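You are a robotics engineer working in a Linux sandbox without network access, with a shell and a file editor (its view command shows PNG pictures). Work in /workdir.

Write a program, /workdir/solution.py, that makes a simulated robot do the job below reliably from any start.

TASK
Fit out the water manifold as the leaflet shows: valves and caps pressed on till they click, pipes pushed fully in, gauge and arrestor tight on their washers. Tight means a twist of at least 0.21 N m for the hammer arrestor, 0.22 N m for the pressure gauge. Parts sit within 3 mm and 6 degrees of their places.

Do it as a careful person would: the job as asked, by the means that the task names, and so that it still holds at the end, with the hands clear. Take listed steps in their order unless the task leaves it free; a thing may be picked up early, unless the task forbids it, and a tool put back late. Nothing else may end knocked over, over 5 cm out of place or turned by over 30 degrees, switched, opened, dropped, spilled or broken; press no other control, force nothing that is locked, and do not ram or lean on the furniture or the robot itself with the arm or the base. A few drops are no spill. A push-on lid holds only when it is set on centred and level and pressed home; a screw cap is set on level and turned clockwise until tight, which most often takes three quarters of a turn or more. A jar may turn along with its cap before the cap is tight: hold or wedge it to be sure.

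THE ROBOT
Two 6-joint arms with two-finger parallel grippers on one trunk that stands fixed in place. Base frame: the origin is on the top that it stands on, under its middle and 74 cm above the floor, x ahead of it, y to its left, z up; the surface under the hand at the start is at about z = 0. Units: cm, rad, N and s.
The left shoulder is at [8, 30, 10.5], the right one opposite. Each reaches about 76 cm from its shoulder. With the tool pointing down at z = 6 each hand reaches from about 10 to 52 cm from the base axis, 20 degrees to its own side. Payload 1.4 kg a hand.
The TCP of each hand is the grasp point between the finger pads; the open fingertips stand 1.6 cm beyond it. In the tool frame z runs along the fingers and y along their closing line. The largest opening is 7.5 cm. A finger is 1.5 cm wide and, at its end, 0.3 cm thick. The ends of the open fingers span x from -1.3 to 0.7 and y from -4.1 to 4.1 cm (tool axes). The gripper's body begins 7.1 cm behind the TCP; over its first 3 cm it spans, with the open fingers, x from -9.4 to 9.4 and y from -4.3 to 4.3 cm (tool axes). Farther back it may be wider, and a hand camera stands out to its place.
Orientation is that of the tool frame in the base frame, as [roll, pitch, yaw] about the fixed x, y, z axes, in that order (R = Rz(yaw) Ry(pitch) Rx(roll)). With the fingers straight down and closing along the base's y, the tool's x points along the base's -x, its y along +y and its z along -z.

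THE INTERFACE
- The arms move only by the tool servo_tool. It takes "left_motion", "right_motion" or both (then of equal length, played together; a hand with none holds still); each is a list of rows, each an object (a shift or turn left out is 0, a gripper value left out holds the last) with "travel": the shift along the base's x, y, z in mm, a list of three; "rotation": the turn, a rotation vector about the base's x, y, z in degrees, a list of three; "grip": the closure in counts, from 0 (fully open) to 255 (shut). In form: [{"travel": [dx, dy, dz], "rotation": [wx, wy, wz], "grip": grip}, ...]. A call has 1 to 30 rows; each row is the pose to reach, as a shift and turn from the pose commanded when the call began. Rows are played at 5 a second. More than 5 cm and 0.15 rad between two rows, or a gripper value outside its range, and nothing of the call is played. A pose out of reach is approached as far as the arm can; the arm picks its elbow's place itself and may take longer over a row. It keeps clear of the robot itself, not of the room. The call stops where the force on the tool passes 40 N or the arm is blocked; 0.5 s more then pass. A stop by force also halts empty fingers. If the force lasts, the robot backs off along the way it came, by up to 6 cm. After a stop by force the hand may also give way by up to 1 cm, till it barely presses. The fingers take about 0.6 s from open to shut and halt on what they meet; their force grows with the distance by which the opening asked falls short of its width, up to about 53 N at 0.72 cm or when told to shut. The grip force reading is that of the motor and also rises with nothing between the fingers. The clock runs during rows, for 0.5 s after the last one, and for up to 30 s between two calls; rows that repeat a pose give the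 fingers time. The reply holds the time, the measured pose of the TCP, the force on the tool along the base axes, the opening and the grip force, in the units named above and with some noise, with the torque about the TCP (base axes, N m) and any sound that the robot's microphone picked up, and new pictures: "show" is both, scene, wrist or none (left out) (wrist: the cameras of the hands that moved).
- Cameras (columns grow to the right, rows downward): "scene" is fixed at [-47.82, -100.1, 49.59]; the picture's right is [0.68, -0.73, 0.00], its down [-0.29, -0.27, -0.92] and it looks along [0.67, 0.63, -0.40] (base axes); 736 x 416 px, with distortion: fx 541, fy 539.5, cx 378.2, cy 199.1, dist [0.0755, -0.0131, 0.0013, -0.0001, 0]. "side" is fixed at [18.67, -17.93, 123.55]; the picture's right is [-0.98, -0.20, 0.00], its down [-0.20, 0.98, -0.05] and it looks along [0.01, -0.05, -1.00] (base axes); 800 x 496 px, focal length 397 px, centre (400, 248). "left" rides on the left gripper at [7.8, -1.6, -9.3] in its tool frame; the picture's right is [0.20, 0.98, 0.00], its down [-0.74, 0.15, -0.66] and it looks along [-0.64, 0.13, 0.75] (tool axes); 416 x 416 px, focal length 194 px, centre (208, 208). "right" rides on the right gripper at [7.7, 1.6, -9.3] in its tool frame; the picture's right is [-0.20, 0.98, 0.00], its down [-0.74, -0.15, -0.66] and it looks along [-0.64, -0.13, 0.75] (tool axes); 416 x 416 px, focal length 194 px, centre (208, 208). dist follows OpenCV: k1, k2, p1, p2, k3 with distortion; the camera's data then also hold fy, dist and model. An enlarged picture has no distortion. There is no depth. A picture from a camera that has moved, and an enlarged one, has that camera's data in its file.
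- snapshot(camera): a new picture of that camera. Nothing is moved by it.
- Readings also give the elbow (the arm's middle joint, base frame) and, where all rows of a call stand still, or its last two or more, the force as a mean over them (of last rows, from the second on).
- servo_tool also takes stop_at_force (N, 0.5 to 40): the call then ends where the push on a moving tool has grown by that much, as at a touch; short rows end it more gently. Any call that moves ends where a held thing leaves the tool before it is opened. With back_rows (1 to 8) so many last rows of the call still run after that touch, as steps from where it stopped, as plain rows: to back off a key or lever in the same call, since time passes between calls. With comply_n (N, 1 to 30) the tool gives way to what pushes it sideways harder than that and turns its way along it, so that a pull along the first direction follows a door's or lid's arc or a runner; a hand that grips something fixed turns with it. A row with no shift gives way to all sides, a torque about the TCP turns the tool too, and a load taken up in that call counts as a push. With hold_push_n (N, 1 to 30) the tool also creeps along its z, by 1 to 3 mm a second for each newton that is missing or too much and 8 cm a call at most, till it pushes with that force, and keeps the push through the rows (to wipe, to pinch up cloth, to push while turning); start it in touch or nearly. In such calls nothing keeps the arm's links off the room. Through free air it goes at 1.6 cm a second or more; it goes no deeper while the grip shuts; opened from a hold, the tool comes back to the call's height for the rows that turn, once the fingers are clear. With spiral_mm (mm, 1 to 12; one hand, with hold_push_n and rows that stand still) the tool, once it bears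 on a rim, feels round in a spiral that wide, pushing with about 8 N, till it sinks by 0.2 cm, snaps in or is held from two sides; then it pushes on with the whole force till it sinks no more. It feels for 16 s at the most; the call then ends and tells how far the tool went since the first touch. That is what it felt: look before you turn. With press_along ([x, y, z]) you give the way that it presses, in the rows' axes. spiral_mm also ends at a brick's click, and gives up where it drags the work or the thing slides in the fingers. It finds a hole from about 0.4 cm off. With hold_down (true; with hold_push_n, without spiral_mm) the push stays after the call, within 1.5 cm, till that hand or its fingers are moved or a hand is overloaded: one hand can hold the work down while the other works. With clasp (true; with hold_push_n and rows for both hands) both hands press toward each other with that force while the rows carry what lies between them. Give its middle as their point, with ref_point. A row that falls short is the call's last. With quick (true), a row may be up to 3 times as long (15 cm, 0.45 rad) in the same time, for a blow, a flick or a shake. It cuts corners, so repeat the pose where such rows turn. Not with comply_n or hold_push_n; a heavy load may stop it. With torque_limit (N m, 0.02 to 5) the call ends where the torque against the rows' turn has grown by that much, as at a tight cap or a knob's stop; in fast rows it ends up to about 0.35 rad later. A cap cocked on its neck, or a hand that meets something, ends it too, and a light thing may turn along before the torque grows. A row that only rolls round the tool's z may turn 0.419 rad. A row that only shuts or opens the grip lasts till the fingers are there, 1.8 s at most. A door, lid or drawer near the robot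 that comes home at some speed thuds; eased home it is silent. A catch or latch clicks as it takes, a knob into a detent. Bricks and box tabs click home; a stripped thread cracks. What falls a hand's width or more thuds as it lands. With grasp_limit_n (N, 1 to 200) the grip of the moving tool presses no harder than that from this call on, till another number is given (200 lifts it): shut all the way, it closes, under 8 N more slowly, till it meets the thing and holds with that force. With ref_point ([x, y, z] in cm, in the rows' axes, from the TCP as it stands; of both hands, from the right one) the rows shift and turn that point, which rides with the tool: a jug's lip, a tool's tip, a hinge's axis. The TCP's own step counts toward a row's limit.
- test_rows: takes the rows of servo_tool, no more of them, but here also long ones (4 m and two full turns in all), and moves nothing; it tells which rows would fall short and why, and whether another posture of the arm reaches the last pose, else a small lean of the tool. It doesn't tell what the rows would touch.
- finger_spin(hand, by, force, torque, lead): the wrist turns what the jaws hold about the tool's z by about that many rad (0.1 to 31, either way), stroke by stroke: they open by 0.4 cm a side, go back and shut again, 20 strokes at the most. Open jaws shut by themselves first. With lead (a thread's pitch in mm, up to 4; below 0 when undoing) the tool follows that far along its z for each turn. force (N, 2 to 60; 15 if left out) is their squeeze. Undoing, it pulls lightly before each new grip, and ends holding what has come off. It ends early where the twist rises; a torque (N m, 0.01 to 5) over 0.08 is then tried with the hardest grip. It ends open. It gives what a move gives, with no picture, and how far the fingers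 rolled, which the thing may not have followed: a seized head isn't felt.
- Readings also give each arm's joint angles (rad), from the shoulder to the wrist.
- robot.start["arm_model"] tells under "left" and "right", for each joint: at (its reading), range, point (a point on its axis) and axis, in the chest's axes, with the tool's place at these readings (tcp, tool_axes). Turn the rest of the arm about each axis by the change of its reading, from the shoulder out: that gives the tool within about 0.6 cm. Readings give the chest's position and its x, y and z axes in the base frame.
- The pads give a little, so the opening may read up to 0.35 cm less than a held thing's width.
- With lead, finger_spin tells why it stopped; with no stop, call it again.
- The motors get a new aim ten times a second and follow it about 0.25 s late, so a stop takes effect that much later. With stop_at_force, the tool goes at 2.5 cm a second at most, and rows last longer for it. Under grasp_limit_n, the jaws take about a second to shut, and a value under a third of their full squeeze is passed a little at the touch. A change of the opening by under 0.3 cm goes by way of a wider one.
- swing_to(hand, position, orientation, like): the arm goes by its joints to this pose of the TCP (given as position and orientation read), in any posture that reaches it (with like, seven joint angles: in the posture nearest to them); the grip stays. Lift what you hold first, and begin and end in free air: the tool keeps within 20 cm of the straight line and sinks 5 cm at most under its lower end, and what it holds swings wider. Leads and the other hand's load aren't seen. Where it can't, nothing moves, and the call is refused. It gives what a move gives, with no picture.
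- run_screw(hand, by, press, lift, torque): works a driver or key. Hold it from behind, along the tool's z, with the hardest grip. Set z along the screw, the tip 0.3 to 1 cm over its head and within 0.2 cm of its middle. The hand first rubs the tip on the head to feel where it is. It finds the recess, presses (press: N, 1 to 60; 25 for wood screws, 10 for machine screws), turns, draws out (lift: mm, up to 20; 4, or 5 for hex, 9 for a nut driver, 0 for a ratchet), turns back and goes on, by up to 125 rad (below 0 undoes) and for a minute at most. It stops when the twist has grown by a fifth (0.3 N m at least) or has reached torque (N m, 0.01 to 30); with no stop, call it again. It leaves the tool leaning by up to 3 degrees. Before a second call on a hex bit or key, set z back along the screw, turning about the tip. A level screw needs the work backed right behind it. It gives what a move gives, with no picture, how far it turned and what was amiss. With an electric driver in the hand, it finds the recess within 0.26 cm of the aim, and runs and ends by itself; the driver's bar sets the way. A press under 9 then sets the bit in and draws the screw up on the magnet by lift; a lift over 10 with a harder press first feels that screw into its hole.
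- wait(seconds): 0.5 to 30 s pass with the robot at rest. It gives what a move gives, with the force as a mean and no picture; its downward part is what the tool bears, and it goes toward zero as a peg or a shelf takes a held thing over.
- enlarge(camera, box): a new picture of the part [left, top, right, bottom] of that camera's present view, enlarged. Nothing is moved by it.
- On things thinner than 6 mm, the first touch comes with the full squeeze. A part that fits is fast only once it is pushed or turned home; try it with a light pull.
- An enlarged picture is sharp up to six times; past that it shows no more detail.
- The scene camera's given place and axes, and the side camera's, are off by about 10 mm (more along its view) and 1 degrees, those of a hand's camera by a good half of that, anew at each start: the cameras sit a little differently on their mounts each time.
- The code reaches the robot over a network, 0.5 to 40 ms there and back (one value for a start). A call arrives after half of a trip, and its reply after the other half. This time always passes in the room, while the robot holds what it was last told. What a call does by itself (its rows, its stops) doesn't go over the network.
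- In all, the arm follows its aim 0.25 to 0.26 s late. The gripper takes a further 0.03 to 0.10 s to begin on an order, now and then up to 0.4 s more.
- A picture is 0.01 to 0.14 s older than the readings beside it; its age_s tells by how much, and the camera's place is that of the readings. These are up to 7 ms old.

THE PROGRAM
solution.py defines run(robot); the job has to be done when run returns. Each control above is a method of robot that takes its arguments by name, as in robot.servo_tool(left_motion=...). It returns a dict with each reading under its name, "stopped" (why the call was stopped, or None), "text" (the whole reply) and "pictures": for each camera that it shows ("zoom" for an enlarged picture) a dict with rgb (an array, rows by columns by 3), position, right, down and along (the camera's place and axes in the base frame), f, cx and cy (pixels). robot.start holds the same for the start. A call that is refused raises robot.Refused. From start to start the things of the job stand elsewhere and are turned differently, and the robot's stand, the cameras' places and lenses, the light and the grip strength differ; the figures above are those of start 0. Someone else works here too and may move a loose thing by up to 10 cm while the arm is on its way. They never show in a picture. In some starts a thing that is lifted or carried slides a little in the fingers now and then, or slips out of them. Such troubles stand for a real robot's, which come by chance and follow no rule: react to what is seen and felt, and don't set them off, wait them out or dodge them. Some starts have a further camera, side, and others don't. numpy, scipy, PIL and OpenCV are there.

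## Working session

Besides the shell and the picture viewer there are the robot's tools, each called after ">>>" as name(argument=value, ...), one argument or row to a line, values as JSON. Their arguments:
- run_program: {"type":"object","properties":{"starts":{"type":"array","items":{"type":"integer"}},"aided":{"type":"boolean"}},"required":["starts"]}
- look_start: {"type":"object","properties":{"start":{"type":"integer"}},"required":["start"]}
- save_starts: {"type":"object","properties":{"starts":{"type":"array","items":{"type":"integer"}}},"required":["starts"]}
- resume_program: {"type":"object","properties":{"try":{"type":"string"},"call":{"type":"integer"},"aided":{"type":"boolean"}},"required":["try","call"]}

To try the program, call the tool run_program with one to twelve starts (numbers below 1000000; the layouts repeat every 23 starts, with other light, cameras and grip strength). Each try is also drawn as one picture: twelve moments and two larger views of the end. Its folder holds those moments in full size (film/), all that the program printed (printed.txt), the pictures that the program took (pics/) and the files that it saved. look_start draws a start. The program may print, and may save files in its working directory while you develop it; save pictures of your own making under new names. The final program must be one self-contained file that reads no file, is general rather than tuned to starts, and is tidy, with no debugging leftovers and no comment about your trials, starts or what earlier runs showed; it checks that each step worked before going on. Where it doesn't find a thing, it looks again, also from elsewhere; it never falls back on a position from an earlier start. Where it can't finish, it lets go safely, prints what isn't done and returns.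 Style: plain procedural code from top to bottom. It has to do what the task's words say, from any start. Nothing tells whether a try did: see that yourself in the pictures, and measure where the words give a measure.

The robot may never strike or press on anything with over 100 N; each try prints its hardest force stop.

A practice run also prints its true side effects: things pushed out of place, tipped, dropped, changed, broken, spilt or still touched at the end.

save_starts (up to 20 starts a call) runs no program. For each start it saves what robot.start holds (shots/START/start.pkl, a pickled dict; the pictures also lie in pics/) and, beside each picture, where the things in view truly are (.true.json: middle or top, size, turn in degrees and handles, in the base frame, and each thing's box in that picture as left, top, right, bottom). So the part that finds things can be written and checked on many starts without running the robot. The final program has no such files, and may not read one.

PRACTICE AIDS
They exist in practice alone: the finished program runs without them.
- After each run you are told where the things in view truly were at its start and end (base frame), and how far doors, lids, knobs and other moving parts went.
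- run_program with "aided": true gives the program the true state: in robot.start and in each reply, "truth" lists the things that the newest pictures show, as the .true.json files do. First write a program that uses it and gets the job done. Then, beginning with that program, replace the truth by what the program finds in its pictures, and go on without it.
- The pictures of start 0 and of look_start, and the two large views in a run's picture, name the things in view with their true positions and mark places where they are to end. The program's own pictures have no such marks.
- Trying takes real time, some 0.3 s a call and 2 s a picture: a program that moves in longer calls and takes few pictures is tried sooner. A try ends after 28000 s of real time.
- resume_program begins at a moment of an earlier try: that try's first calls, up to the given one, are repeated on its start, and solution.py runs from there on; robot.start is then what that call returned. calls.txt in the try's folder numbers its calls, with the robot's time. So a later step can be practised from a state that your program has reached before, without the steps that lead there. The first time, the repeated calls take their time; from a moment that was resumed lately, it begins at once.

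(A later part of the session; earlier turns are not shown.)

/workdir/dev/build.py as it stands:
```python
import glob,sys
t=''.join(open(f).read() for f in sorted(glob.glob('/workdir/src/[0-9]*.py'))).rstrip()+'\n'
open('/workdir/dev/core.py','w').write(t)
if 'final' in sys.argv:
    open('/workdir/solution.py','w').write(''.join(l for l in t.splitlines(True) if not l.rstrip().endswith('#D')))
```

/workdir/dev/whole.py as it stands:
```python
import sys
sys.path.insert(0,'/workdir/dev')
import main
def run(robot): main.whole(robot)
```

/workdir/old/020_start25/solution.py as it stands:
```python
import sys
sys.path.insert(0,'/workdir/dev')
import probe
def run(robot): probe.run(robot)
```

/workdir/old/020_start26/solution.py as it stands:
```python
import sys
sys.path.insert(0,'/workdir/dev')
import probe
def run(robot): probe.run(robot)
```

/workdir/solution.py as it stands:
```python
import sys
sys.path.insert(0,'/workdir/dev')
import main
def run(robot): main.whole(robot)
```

```bash
cd /workdir && cat src/68_recognise.py src/75_survey.py
```

```text
# ---------------------------------------------------------------- recognising the parts

KINDS = {"white": ["gauge"], "copper": ["arrestor"], "green": ["washer"], "red": ["pipe", "handle"],
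         "blue": ["pipe", "handle"], "brass": ["valve"], "black": ["cap", "gauge"]}
# The turns in which a part comes to rest on a level top.
LIES = {"washer": [SAME], "arrestor": [SAME, *ROUND @ turn(Y, 1.6)], "cap": [SAME, *ROUND[:12] @ turn(Y, QUARTER)],
        "gauge": [*FLIP, *ROUND @ turn(Y, 1.15), *ROUND @ turn(Y, QUARTER)],
        "valve": [*ROUND, *ROUND @ turn(Y, QUARTER), *ROUND @ turn(Y, -QUARTER), *ROUND @ turn(X, 0.8)],
        "pipe": ROUND[:12] @ turn(Y, QUARTER), "handle": ROUND[:12]}
# Parts whose outline doesn't tell where their hole is: the turns that hide it, and pairs of points in and beside it.
HOLES = {"cap": (FLIP, ROUND[:, None, :3, X] * [[0.55], [1.0]]),
         "handle": (all_round(X, 4), ROUND[::12, None, :3, X] * [[0.1], [0.9]])}
ANYHOW = np.array([nudge(SAME, np.r_[spin, 0, 0, 0]) for spin in Rotation.random(400, 0).as_rotvec()])
RACKS = {"washer": 1.5, "pipe": 1.0}
ON_A_TOP = np.array([0.002, 0.002, 0.3, 1.0, 1.0, 0.4])
ON_A_PEG = np.array([0.13, 0.13, 0.3, 1.0, 1.0, 0.4])
TUMBLED = np.array([0.3, 0.3, 0.3, 1.5, 1.5, 2.0])
CLOSELY = (16, 10, 6, 4, 3, 3)
# How far across and along the manifold parts are sought.
WORKPLACE = (46, 78)


def middle(part):
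    return apply(part["pose"], SHAPES[part["kind"]]["middle"])


def span(part):
    return 2 * SHAPES[part["kind"]]["size"] + 5


def heights(part):
    return apply(part["pose"], SHAPES[part["kind"]]["points"])[:, Z]


def standing_in(job, view, *but):
    """The parts that may show in a view."""
    return [part for part in job["parts"] if all(part is not other for other in but)
            and abs(pixels(view, apply(inv(view["eye"]), middle(part))) - len(view["rgb"]) / 2).max() < 400]


def forget(job, part):
    job["parts"] = [other for other in job["parts"] if other is not part]


def unspun(kind, pose, like):
    """Of the poses in which a part looks the same, the one most like the given pose."""
    pose = nearest(pose @ ALIKE[kind], like)
    relative = inv(pose) @ like
    spin = np.arctan2(relative[1, 0] - relative[0, 1], relative[0, 0] + relative[1, 1])
    return pose @ turn(Z, spin * (len(ALIKE[kind]) > 2))


def paints_about(job, arm, view, part):
    """The paints in a view with the other things left out, except those behind the part's expected place."""
    things, points = around(job, arm, part), apply(part["pose"], SHAPES[part["kind"]]["edges"][:40, :3])
    before = [thing for thing in things if hidden_by(thing, view["eye"][:3, 3], points, 0).mean() > 0.2]
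    return np.where(silhouette(view, [part]) == UNSEEN, paints(view, things), paints(view, before))


def merit(painted, drawn):
    """What each pixel is worth as a sign of the paint that is drawn there."""
    return np.select([(painted == UNSEEN) | (drawn == UNSEEN) | (drawn == CODE["wood"]), painted == drawn,
                      painted == CODE["wood"]], [0.0, 1.0, -1.0], -0.3).astype(np.float32)


def colour_match(view, painted, part):
    """How well a part's colours agree with the picture (-1 to 1), the share of it in sight, and its pixels."""
    drawn = silhouette(view, [part])
    worth = merit(painted, drawn)
    spots = pixels(view, apply(inv(view["eye"]) @ part["pose"], SHAPES[part["kind"]]["edges"][:60, :3]))
    framed = ((spots > 0) & (spots < len(drawn))).all(1).mean()
    seen = np.count_nonzero(worth)
    return worth.sum() / (seen + 1), framed * seen / (np.count_nonzero(merit(drawn, drawn)) + 1), worth.sum()


def place_by_colour(view, painted, part):
    """Shift a part on its level to where its colours best match the picture. Gives how well they do."""
    small = dict(view, rgb=painted[2::4, 2::4], f=view["f"] / 4, centre=(view["centre"] - 2) / 4)
    drawn = silhouette(small, [part])
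    left, top, wide, high = cv2.boundingRect(np.uint8(drawn != UNSEEN))
    if not wide:
        return 0.0
    local = apply(inv(view["eye"]), middle(part))
    reach = int(min(4 * small["f"] / max(local[Z], 1), 40))
    window = np.pad(small["rgb"], reach, constant_values=UNSEEN)[top:top + high + 2 * reach, left:left + wide + 2 * reach]
    drawn = drawn[top:top + high, left:left + wide]
    totals = sum(cv2.matchTemplate(merit(window, code), np.float32(drawn == code), cv2.TM_CCORR)
                 for code in set(drawn.flat) - {UNSEEN})
    _, best, _, shift = cv2.minMaxLoc(totals)
    target = on_level(small, pixels(small, local) + shift - reach, middle(part)[Z])
    part["pose"] = at(*target - middle(part)) @ part["pose"]
    return best


def recognise(job, arm, view, point, paint, tumbled=False):
    """The part that a patch of paint near a point belongs to, or None."""
    painted = paints(view, around(job, arm))
    screens = hand_in(view) + [MANIFOLD] + standing_in(job, view)
    on_plate = (abs(point[:2]) < SHAPES["manifold"]["high"][:2]).all()
    guesses = [{"kind": kind, "colour": paint if paint in ("red", "blue") else "", "fitted": False,
                "spread": TUMBLED if tumbled else ON_A_PEG if kind == "washer" else ON_A_TOP,
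                "unsure": kind in job["fallen"],
                "pose": resting(kind, at(*point) @ lie @ at(*-SHAPES[kind]["middle"]), level)}
               for kind in KINDS[paint] for lie in (ANYHOW if tumbled else LIES[kind])
               for level in ([1.5] if on_plate else {0, 0 if tumbled else RACKS.get(kind, 0)})]
    totals = np.array([place_by_colour(view, painted, guess) for guess in guesses])
    found = []
    for part in (guesses[k] for k in np.argsort(-totals)[:12 if tumbled else 8] if totals[k] > 0.55 * totals.max() > 16):
        pose, score, _ = fit([(view, part["kind"], SAME, screens)], part["pose"], part["spread"], CLOSELY,
                             middle(part), 250)
        part["pose"] = unspun(part["kind"], pose, part["pose"])
        agreement, share, total = colour_match(view, painted, part)
        if score > max(0.33, 0.75 - 0.6 * share) and agreement > 0.35 and share > 0.4:
            found.append((score + total / (16 * totals.max()), part))
        log("    guess", view["id"], paint, part["kind"], score, agreement, share, total / 16, part["pose"][:3, 3], part["pose"][:3, Z], part["pose"][:2, X]) if not found or found[-1][1] is part and found[-1][0] == max(f[0] for f in found) else 0  #D
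    return max(found, key=lambda pair: pair[0])[1] if found else None


def look_round(job, arm, target=None, tumbled=None):
    """Bring the list of parts up to date with what the camera sees from where it is."""
    view = photograph(arm)
    take_fix(arm, view, standing_in(job, view))
    for part in job["parts"]:
        if not part["fitted"] and part is not target and norm(middle(part) - view["eye"][:3, 3]) < 45:
            agreement, share, _ = colour_match(view, paints_about(job, arm, view, part), part)
            if share > 0.7 and agreement < -0.1:
                log(" gone", part["kind"], part["pose"][:3, 3], view["id"], agreement)  #D
                forget(job, part)
    for paint in (paint for paint, kinds in KINDS.items() if tumbled in kinds or not tumbled):
        tried = []
        while points := [point for point in patches(view, paints(view, around(job, arm)), paint, WORKPLACE)
                         if norm(point - view["eye"][:3, 3]) < (35 if target or tumbled else 75)
                         and all(norm(point - other) > 2 for other in tried)][:6 - len(tried)]:
            tried.append(points[0])
            close = photograph(arm, points[0], 17)
            part = recognise(job, arm, close, points[0], paint, tumbled)
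            mark("rec%04d" % close["id"], (dict(job, arms=[dict(a, reply=0, fixes=[]) for a in job["arms"]]), arm["name"], points[0], paint))  #D
            if part:
                log(" found", part["colour"], part["kind"], part["pose"][:3, 3], close["id"])  #D
                mark("fit%04d" % close["id"], (close["eye"], part["kind"], part["pose"]))  #D
                job["parts"].append(part)
            else:
                job["hints"].append((paint, points[0]))


def hole_sign(view, kind, pose, screens):
    """How much a view speaks for a part's hole being where this pose has it."""
    pose, score, _ = fit([(view, kind, SAME, screens)], pose, np.repeat([0.02, 0.5], 3), CLOSELY)
    eye, points = view["eye"][:3, 3], apply(pose, HOLES[kind][1])
    covered = any(hidden_by(screen, eye, points[:, 1], 0.1).any() for screen in screens)
    if covered or score < 0.2 or unit(pose[:3, 3] - eye) @ pose[:3, Z] < 0.35:
        return 0.3 * score
    light = np.log(cv2.GaussianBlur(view["rgb"].max(2).astype(np.float32), (0, 0), 2) + 6)
    shades = cv2.remap(light, np.float32(pixels(view, apply(inv(view["eye"]), points))), None, cv2.INTER_LINEAR)
    return 0.3 * score + abs(shades[:, 0] - shades[:, 1]).mean() - 0.19


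# ---------------------------------------------------------------- finding the manifold and the leaflet

ALONG = np.arange(-25, 25.1)
MANIFOLD_PROBES = np.array(probe_grid("white", [-3.5], ALONG[abs(abs(ALONG) - 12.8) > 4.6], 1.53)
                           + probe_grid("copper", [0], ALONG[abs(abs(ALONG) - 11) < 9], 3.6)
                           + probe_grid("red", [-4, -3], range(9, 18), 1.53)
                           + probe_grid("blue", [-4, -3], range(-17, -8), 1.53))


def find_manifold(arm, view):
    """Seek the manifold by its labels in one view, and calibrate the arm by it. Tells whether it showed."""
    painted, eye = paints(view, []), view["eye"][:3, 3]
    guesses, fits = [SAME], [(None, 0.35, None)]
    for end, paint in ((1, "red"), (-1, "blue")):
        for label in patches(view, painted, paint):
            poses = np.vstack([at(*eye + far * (label - eye)) @ all_round(Z, 120) @ at(3.5, -end * along, -1.5)
                               for far in np.arange(0.85, 1.16, 0.05) for along in (9.8, 12.8, 15.8)])
            alike = likeness(view, poses, MANIFOLD_PROBES)
            guesses += [poses[k] for k in np.argsort(-alike)[:2] if alike[k] > 8]
    for guess in guesses:
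        points = outline(view, "manifold", guess, hand_in(view), 600)[0]
        if len(points) > 450:
            found = fit([(view, "manifold", SAME, hand_in(view))], guess, np.repeat([0.08, 2], 3),
                        (20, 16, 12, 8, 8, 5, 3), points.mean(0), 300)
            if likeness(view, found[0][None], MANIFOLD_PROBES)[0] > 0:
                fits.append(found)
    pose = best_of(fits)[0]
    if pose is None:
        return False
    view["eye"] = inv(pose) @ view["eye"]
    if not arm["fixes"]:
        stand = inv(pose) @ arm["stand"]
        arm["stand"] = at(*stand[:2, 3]) @ turn(Z, np.arctan2(stand[Y, X], stand[X, X]))
    return take_fix(arm, view, [])


def find_leaflet(views):
    """The leaflet on its stand behind the manifold, or None."""
    across = np.linspace(-20.3, 20.3, 9)
    probes = np.array([(*apply(LEAFLET_SLANT, (0, y, z)), CODE["white"]) for y in across for z in (0.8, 4, 10, 18)]
                      + probe_grid("wood", [-1], across, 0) + probe_grid("wood", [0, 2, 4], [-22.5, 22.5], 0))
    spots = np.array([at(x, y) for x in np.arange(8, 45, 1.5) for y in range(-50, 51, 2)])
    poses = (spots[:, None] @ turn(Z, np.radians(np.arange(-40, 41, 5)))).reshape(-1, 4, 4)
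    rough = poses[np.argmax(sum(likeness(view, poses, probes) for view in views))]
    pose, score, _ = fit([(view, "leaflet", SAME, hand_in(view)) for view in views], rough,
                         [0.001, 0.001, 0.1, 2, 2, 0.01], (12, 8, 6, 6), most=100)
    log("leaflet", score, pose[:2, 3], np.degrees(np.arctan2(pose[1, 0], pose[0, 0])))  #D
    return {"kind": "leaflet", "pose": pose} if score > 0.3 else None


def get_bearings(job):
    """Calibrate both arms on the manifold and find what stands in their way. Tells whether that worked."""
    views = []
    for arm in job["arms"]:
        follow(arm, [craned(arm, 0), tucked(arm, 0)])
        if not any(follow(arm, [tucked(arm, swing)]) and find_fingers(arm) for swing in (0, -0.6, 0.6, -1.2)):
            return False
    for arm in job["arms"]:
        own = []
        for posture in [craned(arm, swing) for swing in (-0.4, 0.2, 0.8, 1.4)] + [tucked(arm, 1.4 - 0.7 * k) for k in range(4)]:
            follow(arm, [posture])
            own.append(photograph(arm))
        follow(arm, [arm["berth"]])
        arm["table"] = np.median([tones(view)[:150] for view in own[1:-1]], axis=(0, 1, 2))
        for seeking in (True, False):
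            for view in own:
                view.update(table=arm["table"], eye=tool_at(arm, view["joints"], view["way"]) @ arm["camera"])
                if seeking:
                    find_manifold(arm, view)
        views += own if arm["fixes"] else []
    job["arms"].sort(key=lambda arm: -len(arm["fixes"]))
    first, second = job["arms"]
    leaflet = views and find_leaflet(views)
    if not leaflet:
        return False
    stand = first["pedestal"] @ inv(first["foot"]) @ second["foot"]
    second.update(stand=stand, pedestal=stand, trim=np.zeros(len(TRIM_SPREAD)), fixes=[])
    # The arms keep in front of the leaflet's top edge, or within the room that they have already passed through.
    passed = np.vstack([arm_balls(arm, np.linspace(arm["berth"], tucked(arm, 1.4), 9), 7.5) for arm in job["arms"]])
    limit = max(leaflet["pose"][X, 3] + 15, (passed[:, X] + passed[:, 3]).max() + 2.2)
    job["fixtures"] += [leaflet, {"kind": "backdrop", "pose": at(limit)}]
    log("limit", limit)  #D
    for arm in (second, first):
        for y, heading, distance in ((14, 0, 34), (-14, 0, 34), (-12, 1.5, 26), (-15, -1.5, 26), (12, -1.5, 26), (15, 1.5, 26)):
            y = np.clip(y, arm["stand"][Y, 3] - 50, arm["stand"][Y, 3] + 50)
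            if face(job, arm, (0, y, 4), distance, 0.5, heading):
                find_manifold(arm, photograph(arm))
    # Where there is room over the table, the nearer arm parks leaning away, so that the other can work at its foot.
    leaning = np.array([1.7 * first["side"], 0.35, 1.1, 1.48, 0.0, 0.0])
    if (abs(tool_at(first, leaning)[:2, 3]) < np.multiply(WORKPLACE, 0.75)).all() and free_room(job, first, leaning) >= 2:
        first["berth"] = leaning
    return all(len(arm["fixes"]) > 1 for arm in job["arms"])


def loose(job, kind, colour):
    return [part for part in job["parts"] if (part["kind"], part["colour"], part["fitted"]) == (kind, colour, False)]


def all_known(job, wanted):
    return all(len(loose(job, *name)) >= wanted.count(name) for name in wanted)


def sweep(job, wanted, offset=0.0):
    """Look over the table with one arm after the other till all the wanted parts are known."""
    for arm in job["arms"]:
        swings = np.array([1.5, 0.75, 0, -0.75, -1.5]) + offset
        for posture in [craned(arm, swing) for swing in swings] + [tucked(arm, swing) for swing in swings[::-1]]:
            if all_known(job, wanted):
                return
            if free_room(job, arm, posture) > 1 and travel(job, arm, posture):
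                look_round(job, arm)
```

```bash
cd /workdir && cat src/78_handle.py src/80_mount.py
```

```text
# ---------------------------------------------------------------- picking up and setting down

IN_HAND = np.array([0.03, 0.15, 0.06, 0.35, 0.06, 0.35])


def check_place(job, arm, part, steady=False):
    """Look closely at a part and correct its pose. Tells whether it is there.

    A steady part has just been measured, and is taken to have moved only where the picture plainly shows it.
    """
    view = photograph(arm, middle(part), span(part))
    painted, spread = paints_about(job, arm, view, part), part["spread"]
    sights = [(view, part["kind"], SAME, hand_in(view) + [MANIFOLD] + standing_in(job, view, part))]
    shifted, fits, stand = dict(part), [], at(*part["pose"][:3, 3])
    place_by_colour(view, painted, shifted)
    guesses = [(part, 1, 1), (shifted, 1, 1)] + [(part, 1 / 6, 1.25)] * steady
    if part["kind"] == "valve" and not steady:
        guesses += [(dict(part, pose=stand @ yaw @ inv(stand) @ part["pose"]), 1, 0.8) for yaw in ROUND[2::2]]
    for guess, share, favour in guesses:
        if favour < 1 and fits and best_of(fits)[1] > 0.42:
            break
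        if (abs(middle(guess) - middle(part)) < 6 * spread[3:]).all():
            pose, score, _ = fit(sights, guess["pose"], share * spread, CLOSELY, middle(guess))
            pose = unspun(part["kind"], pose, part["pose"])
            agreement = colour_match(view, painted, dict(part, pose=pose))[0]
            log("    guess", view["id"], score, agreement, gap(part["pose"], pose)[3:])  #D
            if agreement >= 0 and score > (0.12 if agreement > 0.8 else 0.22):
                fits.append((pose, favour * score))
    log(" check_place", part["kind"], view["id"], *([best_of(fits)[1], gap(part["pose"], best_of(fits)[0]) * ([57.3] * 3 + [1] * 3), best_of(fits)[0][:3, 3]] if fits else ["NO"]))  #D
    mark("fit%04d" % view["id"], (view["eye"], part["kind"], best_of(fits)[0] if fits else part["pose"]))  #D
    if fits:
        part["pose"] = best_of(fits)[0]
    return bool(fits)


def holding(arm):
    return arm["load"] is not None and arm["width"] > 0.25


def check_hold(job, arm, free=True):
    """Measure how the part sits between the fingers, where it may have slid. Tells whether it is there.

    A part that is not free is partly hidden by what it touches, so the last measurement then counts for more.
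    """
    if not holding(arm):
        log("LOST")  #D
        return False
    part, tool = arm["load"], tool_now(arm)
    part["pose"] = tool @ part["held"]
    if part["blind"]:
        return True
    view = photograph(arm, middle(part), span(part))
    others = [dict(thing, pose=inv(tool) @ thing["pose"]) for thing in [MANIFOLD] + standing_in(job, view, part)]
    view["eye"] = arm["camera"]
    sights, pivot = [(view, part["kind"], SAME, hand_in(view) + others)], np.zeros(3)
    before, share, favour = (part["gripped"], 0.3, 1.25) if free else (part["held"], 0.08, 1.6)
    held, score, _ = best_of(fit(sights, before, share * IN_HAND, CLOSELY[skip:], pivot) for skip in (0, 2))
    fits = [fit(sights, part["held"], IN_HAND, CLOSELY, pivot)]
    for enough, shifts, depths in ((0.42, (-0.5, 0, 0.5), (-0.4, 0.6)), (0.35, (-1.2, 0, 1.2), (0, 1.3))):
        if max(score, best_of(fits)[1]) < enough:
            fits += [fit(sights, at(x, 0, z) @ turn(Y, swing) @ part["held"], IN_HAND, CLOSELY, pivot, 250)
                     for x, z, swing in itertools.product(shifts, depths, np.multiply(shifts, 0.55))]
    if arm["width"] < 1:
        fits += [fit(sights, part["held"] @ turn(Z, spin), IN_HAND.clip(0.1), CLOSELY, pivot, 250)
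                 for spin in np.linspace(-0.8, 0.8, 7)]
    slid, better, _ = best_of(fits)
    first = score  #D
    if better > favour * score:
        held, score = slid, better
        part["gripped"] = unspun(part["kind"], slid, part["held"])
    held = unspun(part["kind"], held, part["held"])
    log(" check_hold", part["kind"], view["id"], first, better, "SLID" if score == better else "", gap(part["held"], held) * ([57.3] * 3 + [1] * 3), held[:3, 3], arm["width"])  #D
    mark("fit%04d" % view["id"], (view["eye"], part["kind"], held))  #D
    mark("hold%04d" % view["id"], (dict(part), others))  #D
    if score < 0.2:
        return False
    part["held"], part["pose"] = held, tool @ held
    return True


def drawn_off(arm, part, tool, spare):
    """The tool drawn back from a part till its TCP is about that far clear of it."""
    return at(*way_out(arm, tool) * max(heights(part).max() + spare - tool[Z, 3], 1)) @ tool


def close_in(job, arm, part, grasp, short):
    """Lower the open fingers round a part, to that much short of a grasp, till the picture shows it between them."""
    lead, allowed = np.zeros(3), np.array([0.25, 0.3, 0.2 if np.ptp(heights(part)) < 2 or arm["width"] < 3 else 0.35])
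    short = short * way_out(arm, part["pose"] @ grasp)
    for attempt in range(4):
        tool = at(*lead + short) @ part["pose"] @ grasp
        if attempt:
            slide(arm, drawn_off(arm, part, tool_now(arm), 2.5))
        path = line(arm, drawn_off(arm, part, tool, 1.8), tool)
        if not (len(path) and follow(arm, path, 0.3, False) and check_place(job, arm, part, True)):
            return False
        miss = gap(part["pose"] @ grasp, tool_now(arm))[3:] - short
        log(" close_in", miss @ tool_now(arm)[:3, :3], arm["force"])  #D
        if (abs(miss @ tool_now(arm)[:3, :3]) < allowed * (1 + attempt / 3)).all():
            return True
        lead = (lead - 0.7 * miss).clip(-0.5, 0.5) * (norm(miss) < 1)
    return False


def touch_down(arm, tool, short):
    """Feel the last of the way down to a grasp. A finger that lands on something tries a little to either side."""
    for aside in (0.0, 0.25, -0.25):
        if aside:
            slide(arm, at(z=short + 0.3) @ tool @ at(y=aside), 0.3, False)
        press(arm, at(z=-0.2) @ tool @ at(y=aside), tool_now(arm)[:3, 3], -1.5 * UP)
        log(" touch", gap(tool, tool_now(arm))[3:], arm["force"])  #D
        if tool_now(arm)[Z, 3] < tool[Z, 3] + 0.5:
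            break


def let_go(arm):
    """Take the strain off the arm, open the fingers and lift them clear of the part."""
    part = arm["load"]
    part.update(pose=tool_now(arm) @ part["held"], lost=not holding(arm))
    arm["load"] = None
    relax(arm)
    set_jaws(arm, arm["width"] + SPARE)
    slide(arm, drawn_off(arm, part, tool_now(arm), 3.2))


def set_down(job, arm, place):
    """Stand the held part on the table. Tells whether it came down on it; if not, the hand keeps it."""
    part = arm["load"]
    if not (travel(job, arm, eased(arm, at(z=3) @ place @ inv(part["held"]))) and check_hold(job, arm)):
        return False
    tool = place @ inv(part["held"])
    slide(arm, at(z=0.3) @ tool, 0.25, False)
    press(arm, at(z=-0.15) @ tool, tool[:3, 3], -1.5 * UP)
    log("DOWN", place[:3, 3], gap(tool, tool_now(arm)))  #D
    if tool_now(arm)[Z, 3] > tool[Z, 3] + 0.6:
        slide(arm, at(z=3) @ tool)
        return False
    let_go(arm)
    part.update(pose=place, spread=ON_A_TOP)
    return True


def put_aside(job, arm):
    """Get rid of a part that cannot be fitted as it is held, as gently as the room allows."""
    part = arm["load"]
    kind = part["kind"]
    log("ASIDE")  #D
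    if holding(arm):
        lies = sorted(LIES[kind], key=lambda lie: -((lie @ ALIKE[kind])[:, Z, :3] @ part["pose"][Z, :3]).max())
        lie = max(lies[0] @ ALIKE[kind], key=lambda pose: pose[Z, :3] @ part["pose"][Z, :3])
        places = np.array([resting(kind, spot @ yaw @ lie) for spot in free_spots(job, part) for yaw in ROUND])
        joints = joints_for(arm, at(z=1) @ places @ inv(part["held"]))
        handy = (k for k in np.argsort(-leeway(joints)) if leeway(joints[k]) > 0 and free_room(job, arm, joints[k]) > 0.7)
        if any(set_down(job, arm, places[k]) for k in itertools.islice(handy, 2)):
            return
    if holding(arm):
        spot = min(free_spots(job, part), key=lambda spot: abs(norm(gap(arm["stand"], spot)[3:]) - 30))
        tools = spot @ at(z=10) @ ROUND @ turn(Y, np.pi)
        joints = joints_for(arm, tools)
        travel(job, arm, joints[np.argmax(leeway(joints))])
        part["pose"] = tool_now(arm) @ part["held"]
        slide(arm, at(z=0.3 - min(heights(part).min(), tool_now(arm)[Z, 3] - 1.6)) @ tool_now(arm), 0.25, False)
    let_go(arm)


def hover(job, arm, part, tool, opening):
    """Bring the hand over a part, and open it as wide as there is room, to see between the fingers."""
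    if arm["width"] > opening + 0.4:
        set_jaws(arm, opening)
    if not travel(job, arm, eased(arm, drawn_off(arm, part, tool, 3.2))):
        return False
    things = around(job, arm, part)
    roomy = [width for width in (4.5, 6, 7.5) if clearance(arm_balls(arm, arm["joints"], width), things) > 0.5]
    set_jaws(arm, max([opening, *roomy]))
    return True


def take_hold(job, part, move):
    """Shut the fingers on a part where it lies. Tells whether they have it."""
    arm, grasp, opening = move["arm"], move["pose"], move["width"] + move["spare"]
    part["pose"], tool = move["start"], move["start"] @ grasp
    if not hover(job, arm, part, tool, opening):
        return False
    look_round(job, arm, part)
    if not check_place(job, arm, part):
        forget(job, part)
        look_round(job, arm)
        return False
    joints = joints_for(arm, part["pose"] @ grasp)
    if (norm(gap(tool, part["pose"] @ grasp) * [4, 4, 4, 1, 1, 1]) > 1.5 or leeway(joints) < -0.03
            or crowding(job, part, part["pose"], move, [joints], 0.4) == np.inf):
        return False
    set_jaws(arm, opening)
    flanked = part["kind"] == "pipe" or move["width"] < 1
    short = 0.9 if part["kind"] == "pipe" else 0.45 * (flanked or move["depth"] > 1.2)
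    if not close_in(job, arm, part, grasp, short):
        slide(arm, drawn_off(arm, part, tool_now(arm), 3.2))
        return False
    if flanked:
        # Narrowed fingers come down on top of a rack's ribs or a valve's nut, and so cannot pinch them.
        set_jaws(arm, move["width"] + 0.3)
    if short:
        touch_down(arm, part["pose"] @ grasp, short)
    held = inv(tool_now(arm)) @ part["pose"]
    set_jaws(arm, 0)
    part["held"] = part["gripped"] = at(y=-(held @ grasp)[Y, 3]) @ held
    arm["load"], part["blind"] = part, move["blind"]
    log(" shut", arm["width"])  #D
    if abs(arm["width"] + 0.1 - move["width"]) > 0.4:
        let_go(arm)
    return holding(arm)


def lift(job, arm):
    """Raise the part that was just gripped. Tells whether it came along without sliding far; if not, it is put back."""
    part, tool = arm["load"], tool_now(arm)
    before = part["held"]
    if slide(arm, at(*3.5 * upward(arm, tool)) @ tool) and check_hold(job, arm):
        if norm((part["held"] @ inv(before))[:3, 3]) < 0.6:
            return True
        tool = tool @ before @ inv(part["held"])
    if holding(arm):
        slide(arm, tool, 0.3, False)
    let_go(arm)
    return False


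# ---------------------------------------------------------------- fitting a part

# For each kind: its seat on the manifold or on a valve, how deep it goes on, and the pushes to try (N).
FITS = {"washer": (at(z=BOSS_SEAT), 1.73, [0.5, 1]), "arrestor": (at(z=6.6), 0.58, []), "gauge": (at(z=6.6), 0.58, []),
        "cap": (at(z=STUB_SEAT), 2.18, range(8, 25, 4)), "pipe": (OUTLET @ at(z=5.95), 2.36, range(4, 11, 3)),
        "valve": (at(z=STUB_SEAT) @ turn(Z, -QUARTER), 2.18, range(8, 25, 4)),
        "handle": (at(z=5.63), 1.14, range(3, 13, 3))}
CLICKING, THREADED = ("cap", "valve"), ("arrestor", "gauge")
TIGHT_LEVEL, THREAD_DROP, TIGHT_TWIST = 5.9, 0.18 / (2 * np.pi), 0.4
# Where to feel for an opening that the part misses although the two look lined up.
FEELERS = 0.2 * np.array([(0, 0), (0, 0), (1, 0), (0, 1), (0, -1), (-1, 0), (1.4, 1.4), (1.4, -1.4), (-1.4, 0)])


def tip_of(part):
    return np.array([0.0, 0.0, SHAPES[part["kind"]]["low"][Z]])


def offset(part, pose, goal):
    """Where a part's tip is from its place, in the goal's axes."""
    return apply(inv(goal) @ pose, tip_of(part)) - tip_of(part)


def started(part, goal):
    """Whether a part is some way on its place. The deeper it is, the less it matters how central it looks."""
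    off = offset(part, part["pose"], goal)
    deep = FITS[part["kind"]][1] - 0.28 - off[Z]
    return deep > 0 and norm(off[:2]) < min(0.3 + 2 * deep, 0.8)


def sight_up(job, arm, goal, free=False):
    """Look at the held part and its place together. Gives the goal as the arm reckons it; None without the part."""
    if not check_hold(job, arm, free):
        return None
    part = arm["load"]
    tip = apply(part["pose"], tip_of(part))
    view = photograph(arm, tip, 22)
    take_fix(arm, view, standing_in(job, view), free)
    part["pose"] = tool_now(arm) @ part["held"]
    aim = at(*apply(tool_now(arm) @ inv(tool_in(view)), tip) - tip) @ goal
    log(" SIGHT", part["kind"], offset(part, part["pose"], aim), np.degrees(gap(aim, part["pose"])[:3]), "drift", aim[:3, 3] - goal[:3, 3], arm["force"])  #D
    aside = offset(part, part["pose"], aim)[:2]
    return aim @ at(*aside - aside.clip(-0.1, 0.1)) if started(part, aim) else aim


def push(arm, aim, force):
    """Press the held part on along the way to its place. Gives how far it went."""
    part = arm["load"]
    out = offset(part, tool_now(arm) @ part["held"], aim)[Z]
    # A pipe may catch in its fitting where it halts, so it goes home in one stroke.
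    ahead = aim @ at(z=-0.2 if part["kind"] == "pipe" else max(out - 0.6, -0.2))
    if out > -0.9 and holding(arm):
        press(arm, ahead @ inv(part["held"]), apply(ahead, tip_of(part)), -force * aim[:3, Z])
    log("  push", force, offset(part, tool_now(arm) @ part["held"], aim), np.degrees(gap(aim, tool_now(arm) @ part["held"])[:3]), arm["force"])  #D
    return out - offset(part, tool_now(arm) @ part["held"], aim)[Z]


def enter(job, arm, goal):
    """Start the held part onto its place. Gives the goal as the arm reckons it, or None if it would not go."""
    part = arm["load"]
    depth, lead, misses = FITS[part["kind"]][1], np.zeros(2), 0
    if not travel(job, arm, eased(arm, at(z=1.8) @ goal @ at(z=depth + 0.7) @ inv(part["held"]))):
        return None
    aim = sight_up(job, arm, goal, True)
    for _ in range(12):
        if aim is None or misses == len(FEELERS):
            break
        back, rim, inside = (aim @ at(*lead + FEELERS[misses], depth + out) @ inv(part["held"])
                             for out in (0.7, 0.3, -0.3 if part["kind"] == "pipe" else -0.9))
        if leeway(joints_for(arm, np.array([rim, inside]))).min() < -0.04:
            break
        out = offset(part, part["pose"], aim)[Z]
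        drawn_back = eased(arm, at(*goal[:3, Z] * max(depth + 0.5 - out, 0)) @ tool_now(arm))
        follow(arm, [drawn_back, run_up(arm, at(z=1) @ back, rim, apply(part["held"], tip_of(part)))], 0.4)
        if not follow(arm, [eased(arm, rim), eased(arm, inside)], 0.15, False):
            break
        if part["kind"] == "pipe":
            push(arm, aim @ at(*lead + FEELERS[misses]), 2)
        aim = sight_up(job, arm, goal)
        if aim is not None:
            if started(part, aim):
                return aim
            miss = offset(part, part["pose"], aim)[:2] - FEELERS[misses]
            lead = (lead - 0.6 * miss).clip(-0.4, 0.4)
            misses += norm(miss) < 0.15
    slide(arm, at(z=1) @ at(*2 * goal[:3, Z]) @ tool_now(arm))
    return None


def push_home(job, arm, goal, aim):
    """Press the started part on, harder and rocking it where it sticks. Tells whether it went home."""
    part = arm["load"]
    kind = part["kind"]
    for effort, rocking in ((1.0, 0.0), (1.2, 1.5), (1.4, 2.5)):
        for force, aside in zip(FITS[kind][2], rocking * (0.3 if kind == "pipe" else 1) * FEELERS[1:]):
            for _ in range(8):
                if "snap" in arm["heard"] or push(arm, aim @ at(*aside), effort * force) <= 0.2:
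                    break
        relax(arm)
        aim = sight_up(job, arm, goal)
        if aim is None or "snap" in arm["heard"]:
            break
        if kind not in CLICKING and offset(part, part["pose"], aim)[Z] < (0.9 if kind == "washer" else 0.17):
            return True
    return "snap" in arm["heard"]


def twist_on(arm, drag):
    """Turn the held part on in small steps while the twist keeps rising. Tells whether it got tight."""
    for step in range(7):
        aim = solve(nudge(chain(arm["aim"])[-1], np.array([0, 0, -0.06, 0, 0, 0])))
        if leeway(aim) < -0.02 or not play(arm, [aim] * 3):
            break
        log("  twist", arm["twist"], drag, arm["joints"])  #D
        if not 0.05 * (step - 1) < arm["twist"] - drag < TIGHT_TWIST:
            break
    return arm["twist"] - drag >= TIGHT_TWIST


def screw_down(job, arm, aim, fresh):
    """Turn the held part clockwise, stroke by stroke and slowly toward the end. Tells whether it got tight."""
    part = arm["load"]
    grasp, angles, things = inv(aim) @ tool_now(arm), np.arange(40, -41, -1) * 0.1, around(job, arm)
    free = [leeway(joints) > 0.03 and elbow_room(arm, joints) > 0 and clearance(arm_balls(arm, joints, 7.5), things) > 0.2
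            for joints in joints_for(arm, aim @ turn(Z, angles) @ grasp)]
    first, last = 40 - np.cumprod(free[39::-1]).sum(), 40 + np.cumprod(free[41:]).sum()
    here, turned, opening, drags = 40, 0.0, arm["width"] + 2.6, [0.1]
    for _ in range(50):
        start, easy = here, fresh and turned + angles[here] - angles[last] < 20
        tools = aim @ at(z=fresh * max(TIGHT_LEVEL - aim[Z, 3], -turned * THREAD_DROP)) @ turn(Z, angles) @ grasp
        through = follow(arm, joints_for(arm, at(z=-0.25) @ tools[start:last + 1]), 1.0 if easy else 0.6, False,
                         torque_limit=0.45 if easy else 0.3)
        here = first + np.argmin(norm(joints_for(arm, tools[first:last + 1]) - arm["joints"], axis=1))
        turned += angles[start] - angles[here]
        log(" stroke", first, start, here, last, turned, through, arm["twist"], arm["force"], arm["width"], tool_now(arm)[Z, 3])  #D
        if through and arm["twist"] < np.median(drags) + 0.15:
            drags.append(arm["twist"])
        elif twist_on(arm, max(np.median(drags), 0)):
            return True
        if not holding(arm) or turned > 50:
            break
        if through or here > last - 4:
            set_jaws(arm, opening)
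            follow(arm, joints_for(arm, tools[first:here + 1][::-1]))
            set_jaws(arm, 0)
            here = first
    return False


def in_place(job, arm, part, goal):
    """Look at a part that has been let go on its place. Gives how far it stands out; infinity if it isn't there."""
    view, axis = photograph(arm, apply(goal, SHAPES[part["kind"]]["middle"]), 20), abs(goal[:3, Z])
    part.update(pose=goal, spread=np.r_[0.01 + 0.1 * axis, 0.05 + 0.5 * axis])
    take_fix(arm, view, standing_in(job, view))
    sights = [(view, part["kind"], SAME, hand_in(view) + [MANIFOLD] + standing_in(job, view, part))]
    fits = [fit(sights, goal @ at(z=out), part["spread"], CLOSELY) for out in (0, 0.6, 1.2, 1.8)]
    pose, score, _ = fits[0] if fits[0][1] > best_of(fits)[1] - 0.1 else best_of(fits)
    step = gap(goal, unspun(part["kind"], pose, goal))
    out = 0.0 if "snap" in arm["heard"] else max(step[3:] @ goal[:3, Z], 0)
    part["pose"] = nudge(goal, step * np.r_[axis, 0, 0, 0]) @ at(z=out * (out > 0.18))
    agreement = colour_match(view, paints(view, []), part)[0]
    log(" IN PLACE", part["kind"], view["id"], fits[0][1], score, agreement, step * ([57.3] * 3 + [1] * 3))  #D
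    mark("fit%04d" % view["id"], (view["eye"], part["kind"], pose))  #D
    return out if agreement > 0.1 else np.inf


def mount(job, move):
    """Fit the held part at the move's end and let go of it. Tells whether it is seen to sit there."""
    arm, goal = move["arm"], move["end"]
    part, arm["heard"] = arm["load"], ""
    threaded, aim = part["kind"] in THREADED, enter(job, arm, goal)
    if aim is None:
        job["setbacks"].append(goal @ inv(part["held"]))
        return False
    for attempt in range(3):
        if attempt and not take_hold(job, part, dict(move, start=part["pose"])):
            break
        done = screw_down(job, arm, aim, attempt == 0) if threaded else push_home(job, arm, goal, aim)
        let_go(arm)
        out = in_place(job, arm, part, at(z=threaded * (TIGHT_LEVEL - goal[Z, 3])) @ goal)
        if done and out < (0.45 if part["kind"] == "pipe" else 0.3):
            return True
        if part["kind"] not in CLICKING + THREADED and out < 0.12 * (1 + attempt):
            return True
    return False
```

```bash
cd /workdir && cat src/90_job.py
```

```text
# ---------------------------------------------------------------- the job

# The leaflet's steps in their order: the kind of part, its colour and its place along the manifold.
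VALVES = [("red", STUBS[0]), ("red", STUBS[2]), ("blue", STUBS[3]), ("blue", STUBS[4])]
STEPS = ([("washer", "", BOSS_Y), ("washer", "", -BOSS_Y), ("arrestor", "", BOSS_Y), ("gauge", "", -BOSS_Y),
          ("cap", "", STUBS[1]), ("cap", "", STUBS[5])] + [("valve", "", y) for _, y in VALVES]
         + [(kind, colour, y) for kind in ("pipe", "handle") for colour, y in VALVES])


def handy_arm(job, point):
    return min(job["arms"], key=lambda arm: abs(norm(arm["stand"][:3, 3] - point) - 35))


def find_hole(job, part):
    """Look at a cap or a handle that may have rolled over from two sides, to learn which way its hole faces."""
    kind, arm = part["kind"], handy_arm(job, middle(part))
    rolls = at(*SHAPES[kind]["middle"]) @ HOLES[kind][0] @ at(*-SHAPES[kind]["middle"])
    across, signs = min((part["pose"] @ rolls)[:, :3, Z], key=lambda axis: abs(axis[Z])), np.zeros(len(rolls))
    for x, y, _ in (across, -across):
        if face(job, arm, middle(part), 18, 0.85, np.arctan2(y, x)) and check_place(job, arm, part):
            view = photograph(arm, middle(part), span(part))
            screens = hand_in(view) + [MANIFOLD] + standing_in(job, view, part)
            signs += [hole_sign(view, kind, part["pose"] @ roll, screens) for roll in rolls]
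            log("HOLE", kind, view["id"], signs)  #D
    part.update(pose=part["pose"] @ rolls[np.argmax(signs)], unsure=False)


def peer(job, wanted, point):
    """Look round a point from several sides till the wanted parts are known, however they lie."""
    arm = handy_arm(job, point)
    for heading in (0.0, np.pi, QUARTER):
        if not all_known(job, wanted) and face(job, arm, point * [1, 1, 0], 24, 0.35, heading):
            look_round(job, arm)
            if not all_known(job, wanted):
                look_round(job, arm, tumbled=wanted[0][0])


def search(job, wanted, near):
    """Seek a missing part where it was last known, then all over the table, then at stray patches of its colour."""
    peer(job, wanted, near)
    job["hints"], visited = [], [near]
    sweep(job, wanted, 0.25)
    for paint, point in sorted(job["hints"], key=lambda hint: norm(hint[1] - near)):
        kind, colour = wanted[0]
        if kind in KINDS[paint] and colour in ("", paint) and min(norm(visited - point, axis=1)) > 10 > len(visited):
            visited.append(point)
            peer(job, wanted, point)


def goal_of(job, number):
    """The pose in which a step's part is to sit."""
    kind, _, y = STEPS[number]
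    seat = at(y=y) @ (FITS["valve"][0] if kind in ("pipe", "handle") else SAME)
    for valve in job["parts"]:
        if valve["fitted"] and valve["kind"] == "valve" and abs(valve["pose"][Y, 3] - y) < 1:
            seat = valve["pose"]
    return seat @ FITS[kind][0]


def foreseen(job, first, last):
    """The job as it will stand once these steps are done too."""
    return dict(job, parts=job["parts"] + [{"kind": STEPS[k][0], "pose": goal_of(job, k)} for k in range(first, last)])


def last_turn(part):
    return max(k for k, step in enumerate(STEPS) if step[:2] == (part["kind"], part["colour"]))


def parking_move(job, number, part):
    """A move that sets a part aside, to a place from which it can be taken when its turn comes."""
    later = foreseen(job, number, last_turn(part))
    return plan(job, part, goal_of(job, last_turn(part)), stopovers_for(later, part), later)


def bystanders(job, number, points, distance):
    """The loose parts for later steps that lie near these points."""
    return [part for part in job["parts"] if not part["fitted"] and last_turn(part) > number
            and min(norm(points - middle(part), axis=1)) < distance]


def clearing_move(job, number, chosen):
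    """A move that saves a later part from being boxed in by this step, if one is needed."""
    soon = foreseen(job, number, number + 1)
    for part in bystanders(job, number, [middle(soon["parts"][-1])], 20):
        if_left = 0 if part is chosen else total(next_move(soon, [part], goal_of(job, last_turn(part))))
        move = parking_move(job, number, part) if if_left > 14 else None
        if total(move) + 2 < if_left:
            log("CLEAR", part["kind"], middle(part), if_left, total(move))  #D
            return move
    return None


def unblocking_move(job, number, awkward):
    """A move that takes another part out of this step's way, if that makes the step much less awkward."""
    wanted, goal = loose(job, *STEPS[number][:2]), goal_of(job, number)
    for part in bystanders(job, number, [goal[:3, 3], *map(middle, wanted)], 16):
        without = dict(job)
        forget(without, part)
        if_gone = total(next_move(without, loose(without, *STEPS[number][:2]), goal))
        move = parking_move(job, number, part) if if_gone + 5 < awkward else None
        if total(move) < awkward + 6:
            log("CLEAR unblock", part["kind"], middle(part), awkward, if_gone, total(move))  #D
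            return move
    return None


def choose_move(job, number, tidy):
    """The next move toward a step, or None. It may be one that tidies another part away first."""
    wanted = loose(job, *STEPS[number][:2])
    move = next_move(job, wanted, goal_of(job, number))
    if tidy and wanted and total(move) > 14:
        move = unblocking_move(job, number, total(move)) or move
    if tidy and move and move["final"]:
        move = clearing_move(job, number, move["part"]) or move
    return move


def make_move(job, move):
    """Take a part up and fit it or set it down. The hand is empty afterwards."""
    arm, part = move["arm"], move["part"]
    log("MOVE", part["kind"], arm["name"], move["width"], move["total"], move["final"], middle(part), part["pose"][Z, :3], joints_for(arm, move["start"] @ move["pose"]))  #D
    try:
        if not (take_hold(job, part, move) and lift(job, arm)):
            job["setbacks"].append(move["start"] @ move["pose"])
            part["spread"] = np.minimum(part["spread"] + TUMBLED / 12, TUMBLED)
        elif move["final"]:
            part["fitted"] = mount(job, move)
        elif set_down(job, arm, move["end"]):
            part["pose"] = move["rest"]
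        else:
            job["setbacks"].append(move["end"] @ move["pose"])
    except job["mishaps"] as mishap:
        log("ERROR mishap", __import__("traceback").format_exc())  #D
        print(f"A move with the {part['kind']} broke off: {mishap}")
        job["setbacks"].append(move["start"] @ move["pose"])
    if arm["load"]:
        put_aside(job, arm)
        part["unsure"] = True


def do_step(job, number):
    """Fit one part, taking it up anew as often as it gets away. Tells whether it sits in its place."""
    kind, colour, y = STEPS[number]
    wanted = [step[:2] for step in STEPS[number:] if step[:2] == (kind, colour)]
    near, searches = np.array([-12.0, y, 0.0]), 0
    for attempt in range(24):
        log("STEP", number, kind, colour, y)  #D
        mark("job", (job, number))  #D
        for part in job["parts"]:
            if part["kind"] in HOLES and part["unsure"]:
                find_hole(job, part)
        move = choose_move(job, number, attempt < 10)
        if move is None:
            searches += 1
            if searches > 2:
                break
            for part in loose(job, kind, colour):
                near = middle(part)
                forget(job, part)
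            search(job, wanted + wanted[:searches - 1], near)
            continue
        part = move["part"]
        known = [(part["kind"], part["colour"])] * len(loose(job, part["kind"], part["colour"]))
        make_move(job, move)
        if part["fitted"]:
            return True
        near = middle(part)
        if part.get("lost") or not check_place(job, move["arm"], part):
            job["fallen"] |= {part["kind"]} if "held" in part else set()
            forget(job, part)
            search(job, known, near)
        elif move["final"] and kind != "washer" and started(part, move["end"]):
            break
    return False


def new_job(robot):
    return {"arms": [new_arm(robot, "right"), new_arm(robot, "left")], "fixtures": [MANIFOLD], "parts": [],
            "setbacks": [], "hints": [], "fallen": set(), "mishaps": (robot.Refused, ValueError, cv2.error)}


def run(robot):
    job, done = new_job(robot), 0
    try:
        if get_bearings(job):
            sweep(job, [step[:2] for step in STEPS])
            while done < len(STEPS) and do_step(job, done):
                done += 1
    except job["mishaps"] as mishap:
        log("ERROR mishap", __import__("traceback").format_exc())  #D
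        print(f"The job broke off: {mishap}")
    if all(arm["fixes"] for arm in job["arms"]):
        travel(job, job["arms"][0], job["arms"][0]["berth"])
    if done < len(STEPS):
        print("Not fitted:", ", ".join(f"{colour} {kind}".strip() for kind, colour, _ in STEPS[done:]))
```

```bash
cd /workdir && python dev/build.py final && python -c "
import ast,sys
s=open('solution.py').read(); ast.parse(s); print(len(s.splitlines()))
import importlib.util
sp=importlib.util.spec_from_file_location('s','solution.py'); m=importlib.util.module_from_spec(sp); sp.loader.exec_module(m); print('ok')
"; grep -n "log(\|mark(\|keep(" solution.py | grep -v "np.log"; awk 'length>120{print FILENAME": "FNR": "length}' solution.py; cp dev/whole.py solution.py; df -h /workdir | tail -1; du -sh runs
```

```text
2017
ok
solution.py: 1049: 122
solution.py: 1070: 128
solution.py: 1258: 122
solution.py: 1281: 121
solution.py: 1384: 128
solution.py: 1407: 128
solution.py: 1413: 122
solution.py: 1577: 122
solution.py: 1770: 122
/dev/vda        252G   14G   68G  18% /
12G	runs
```

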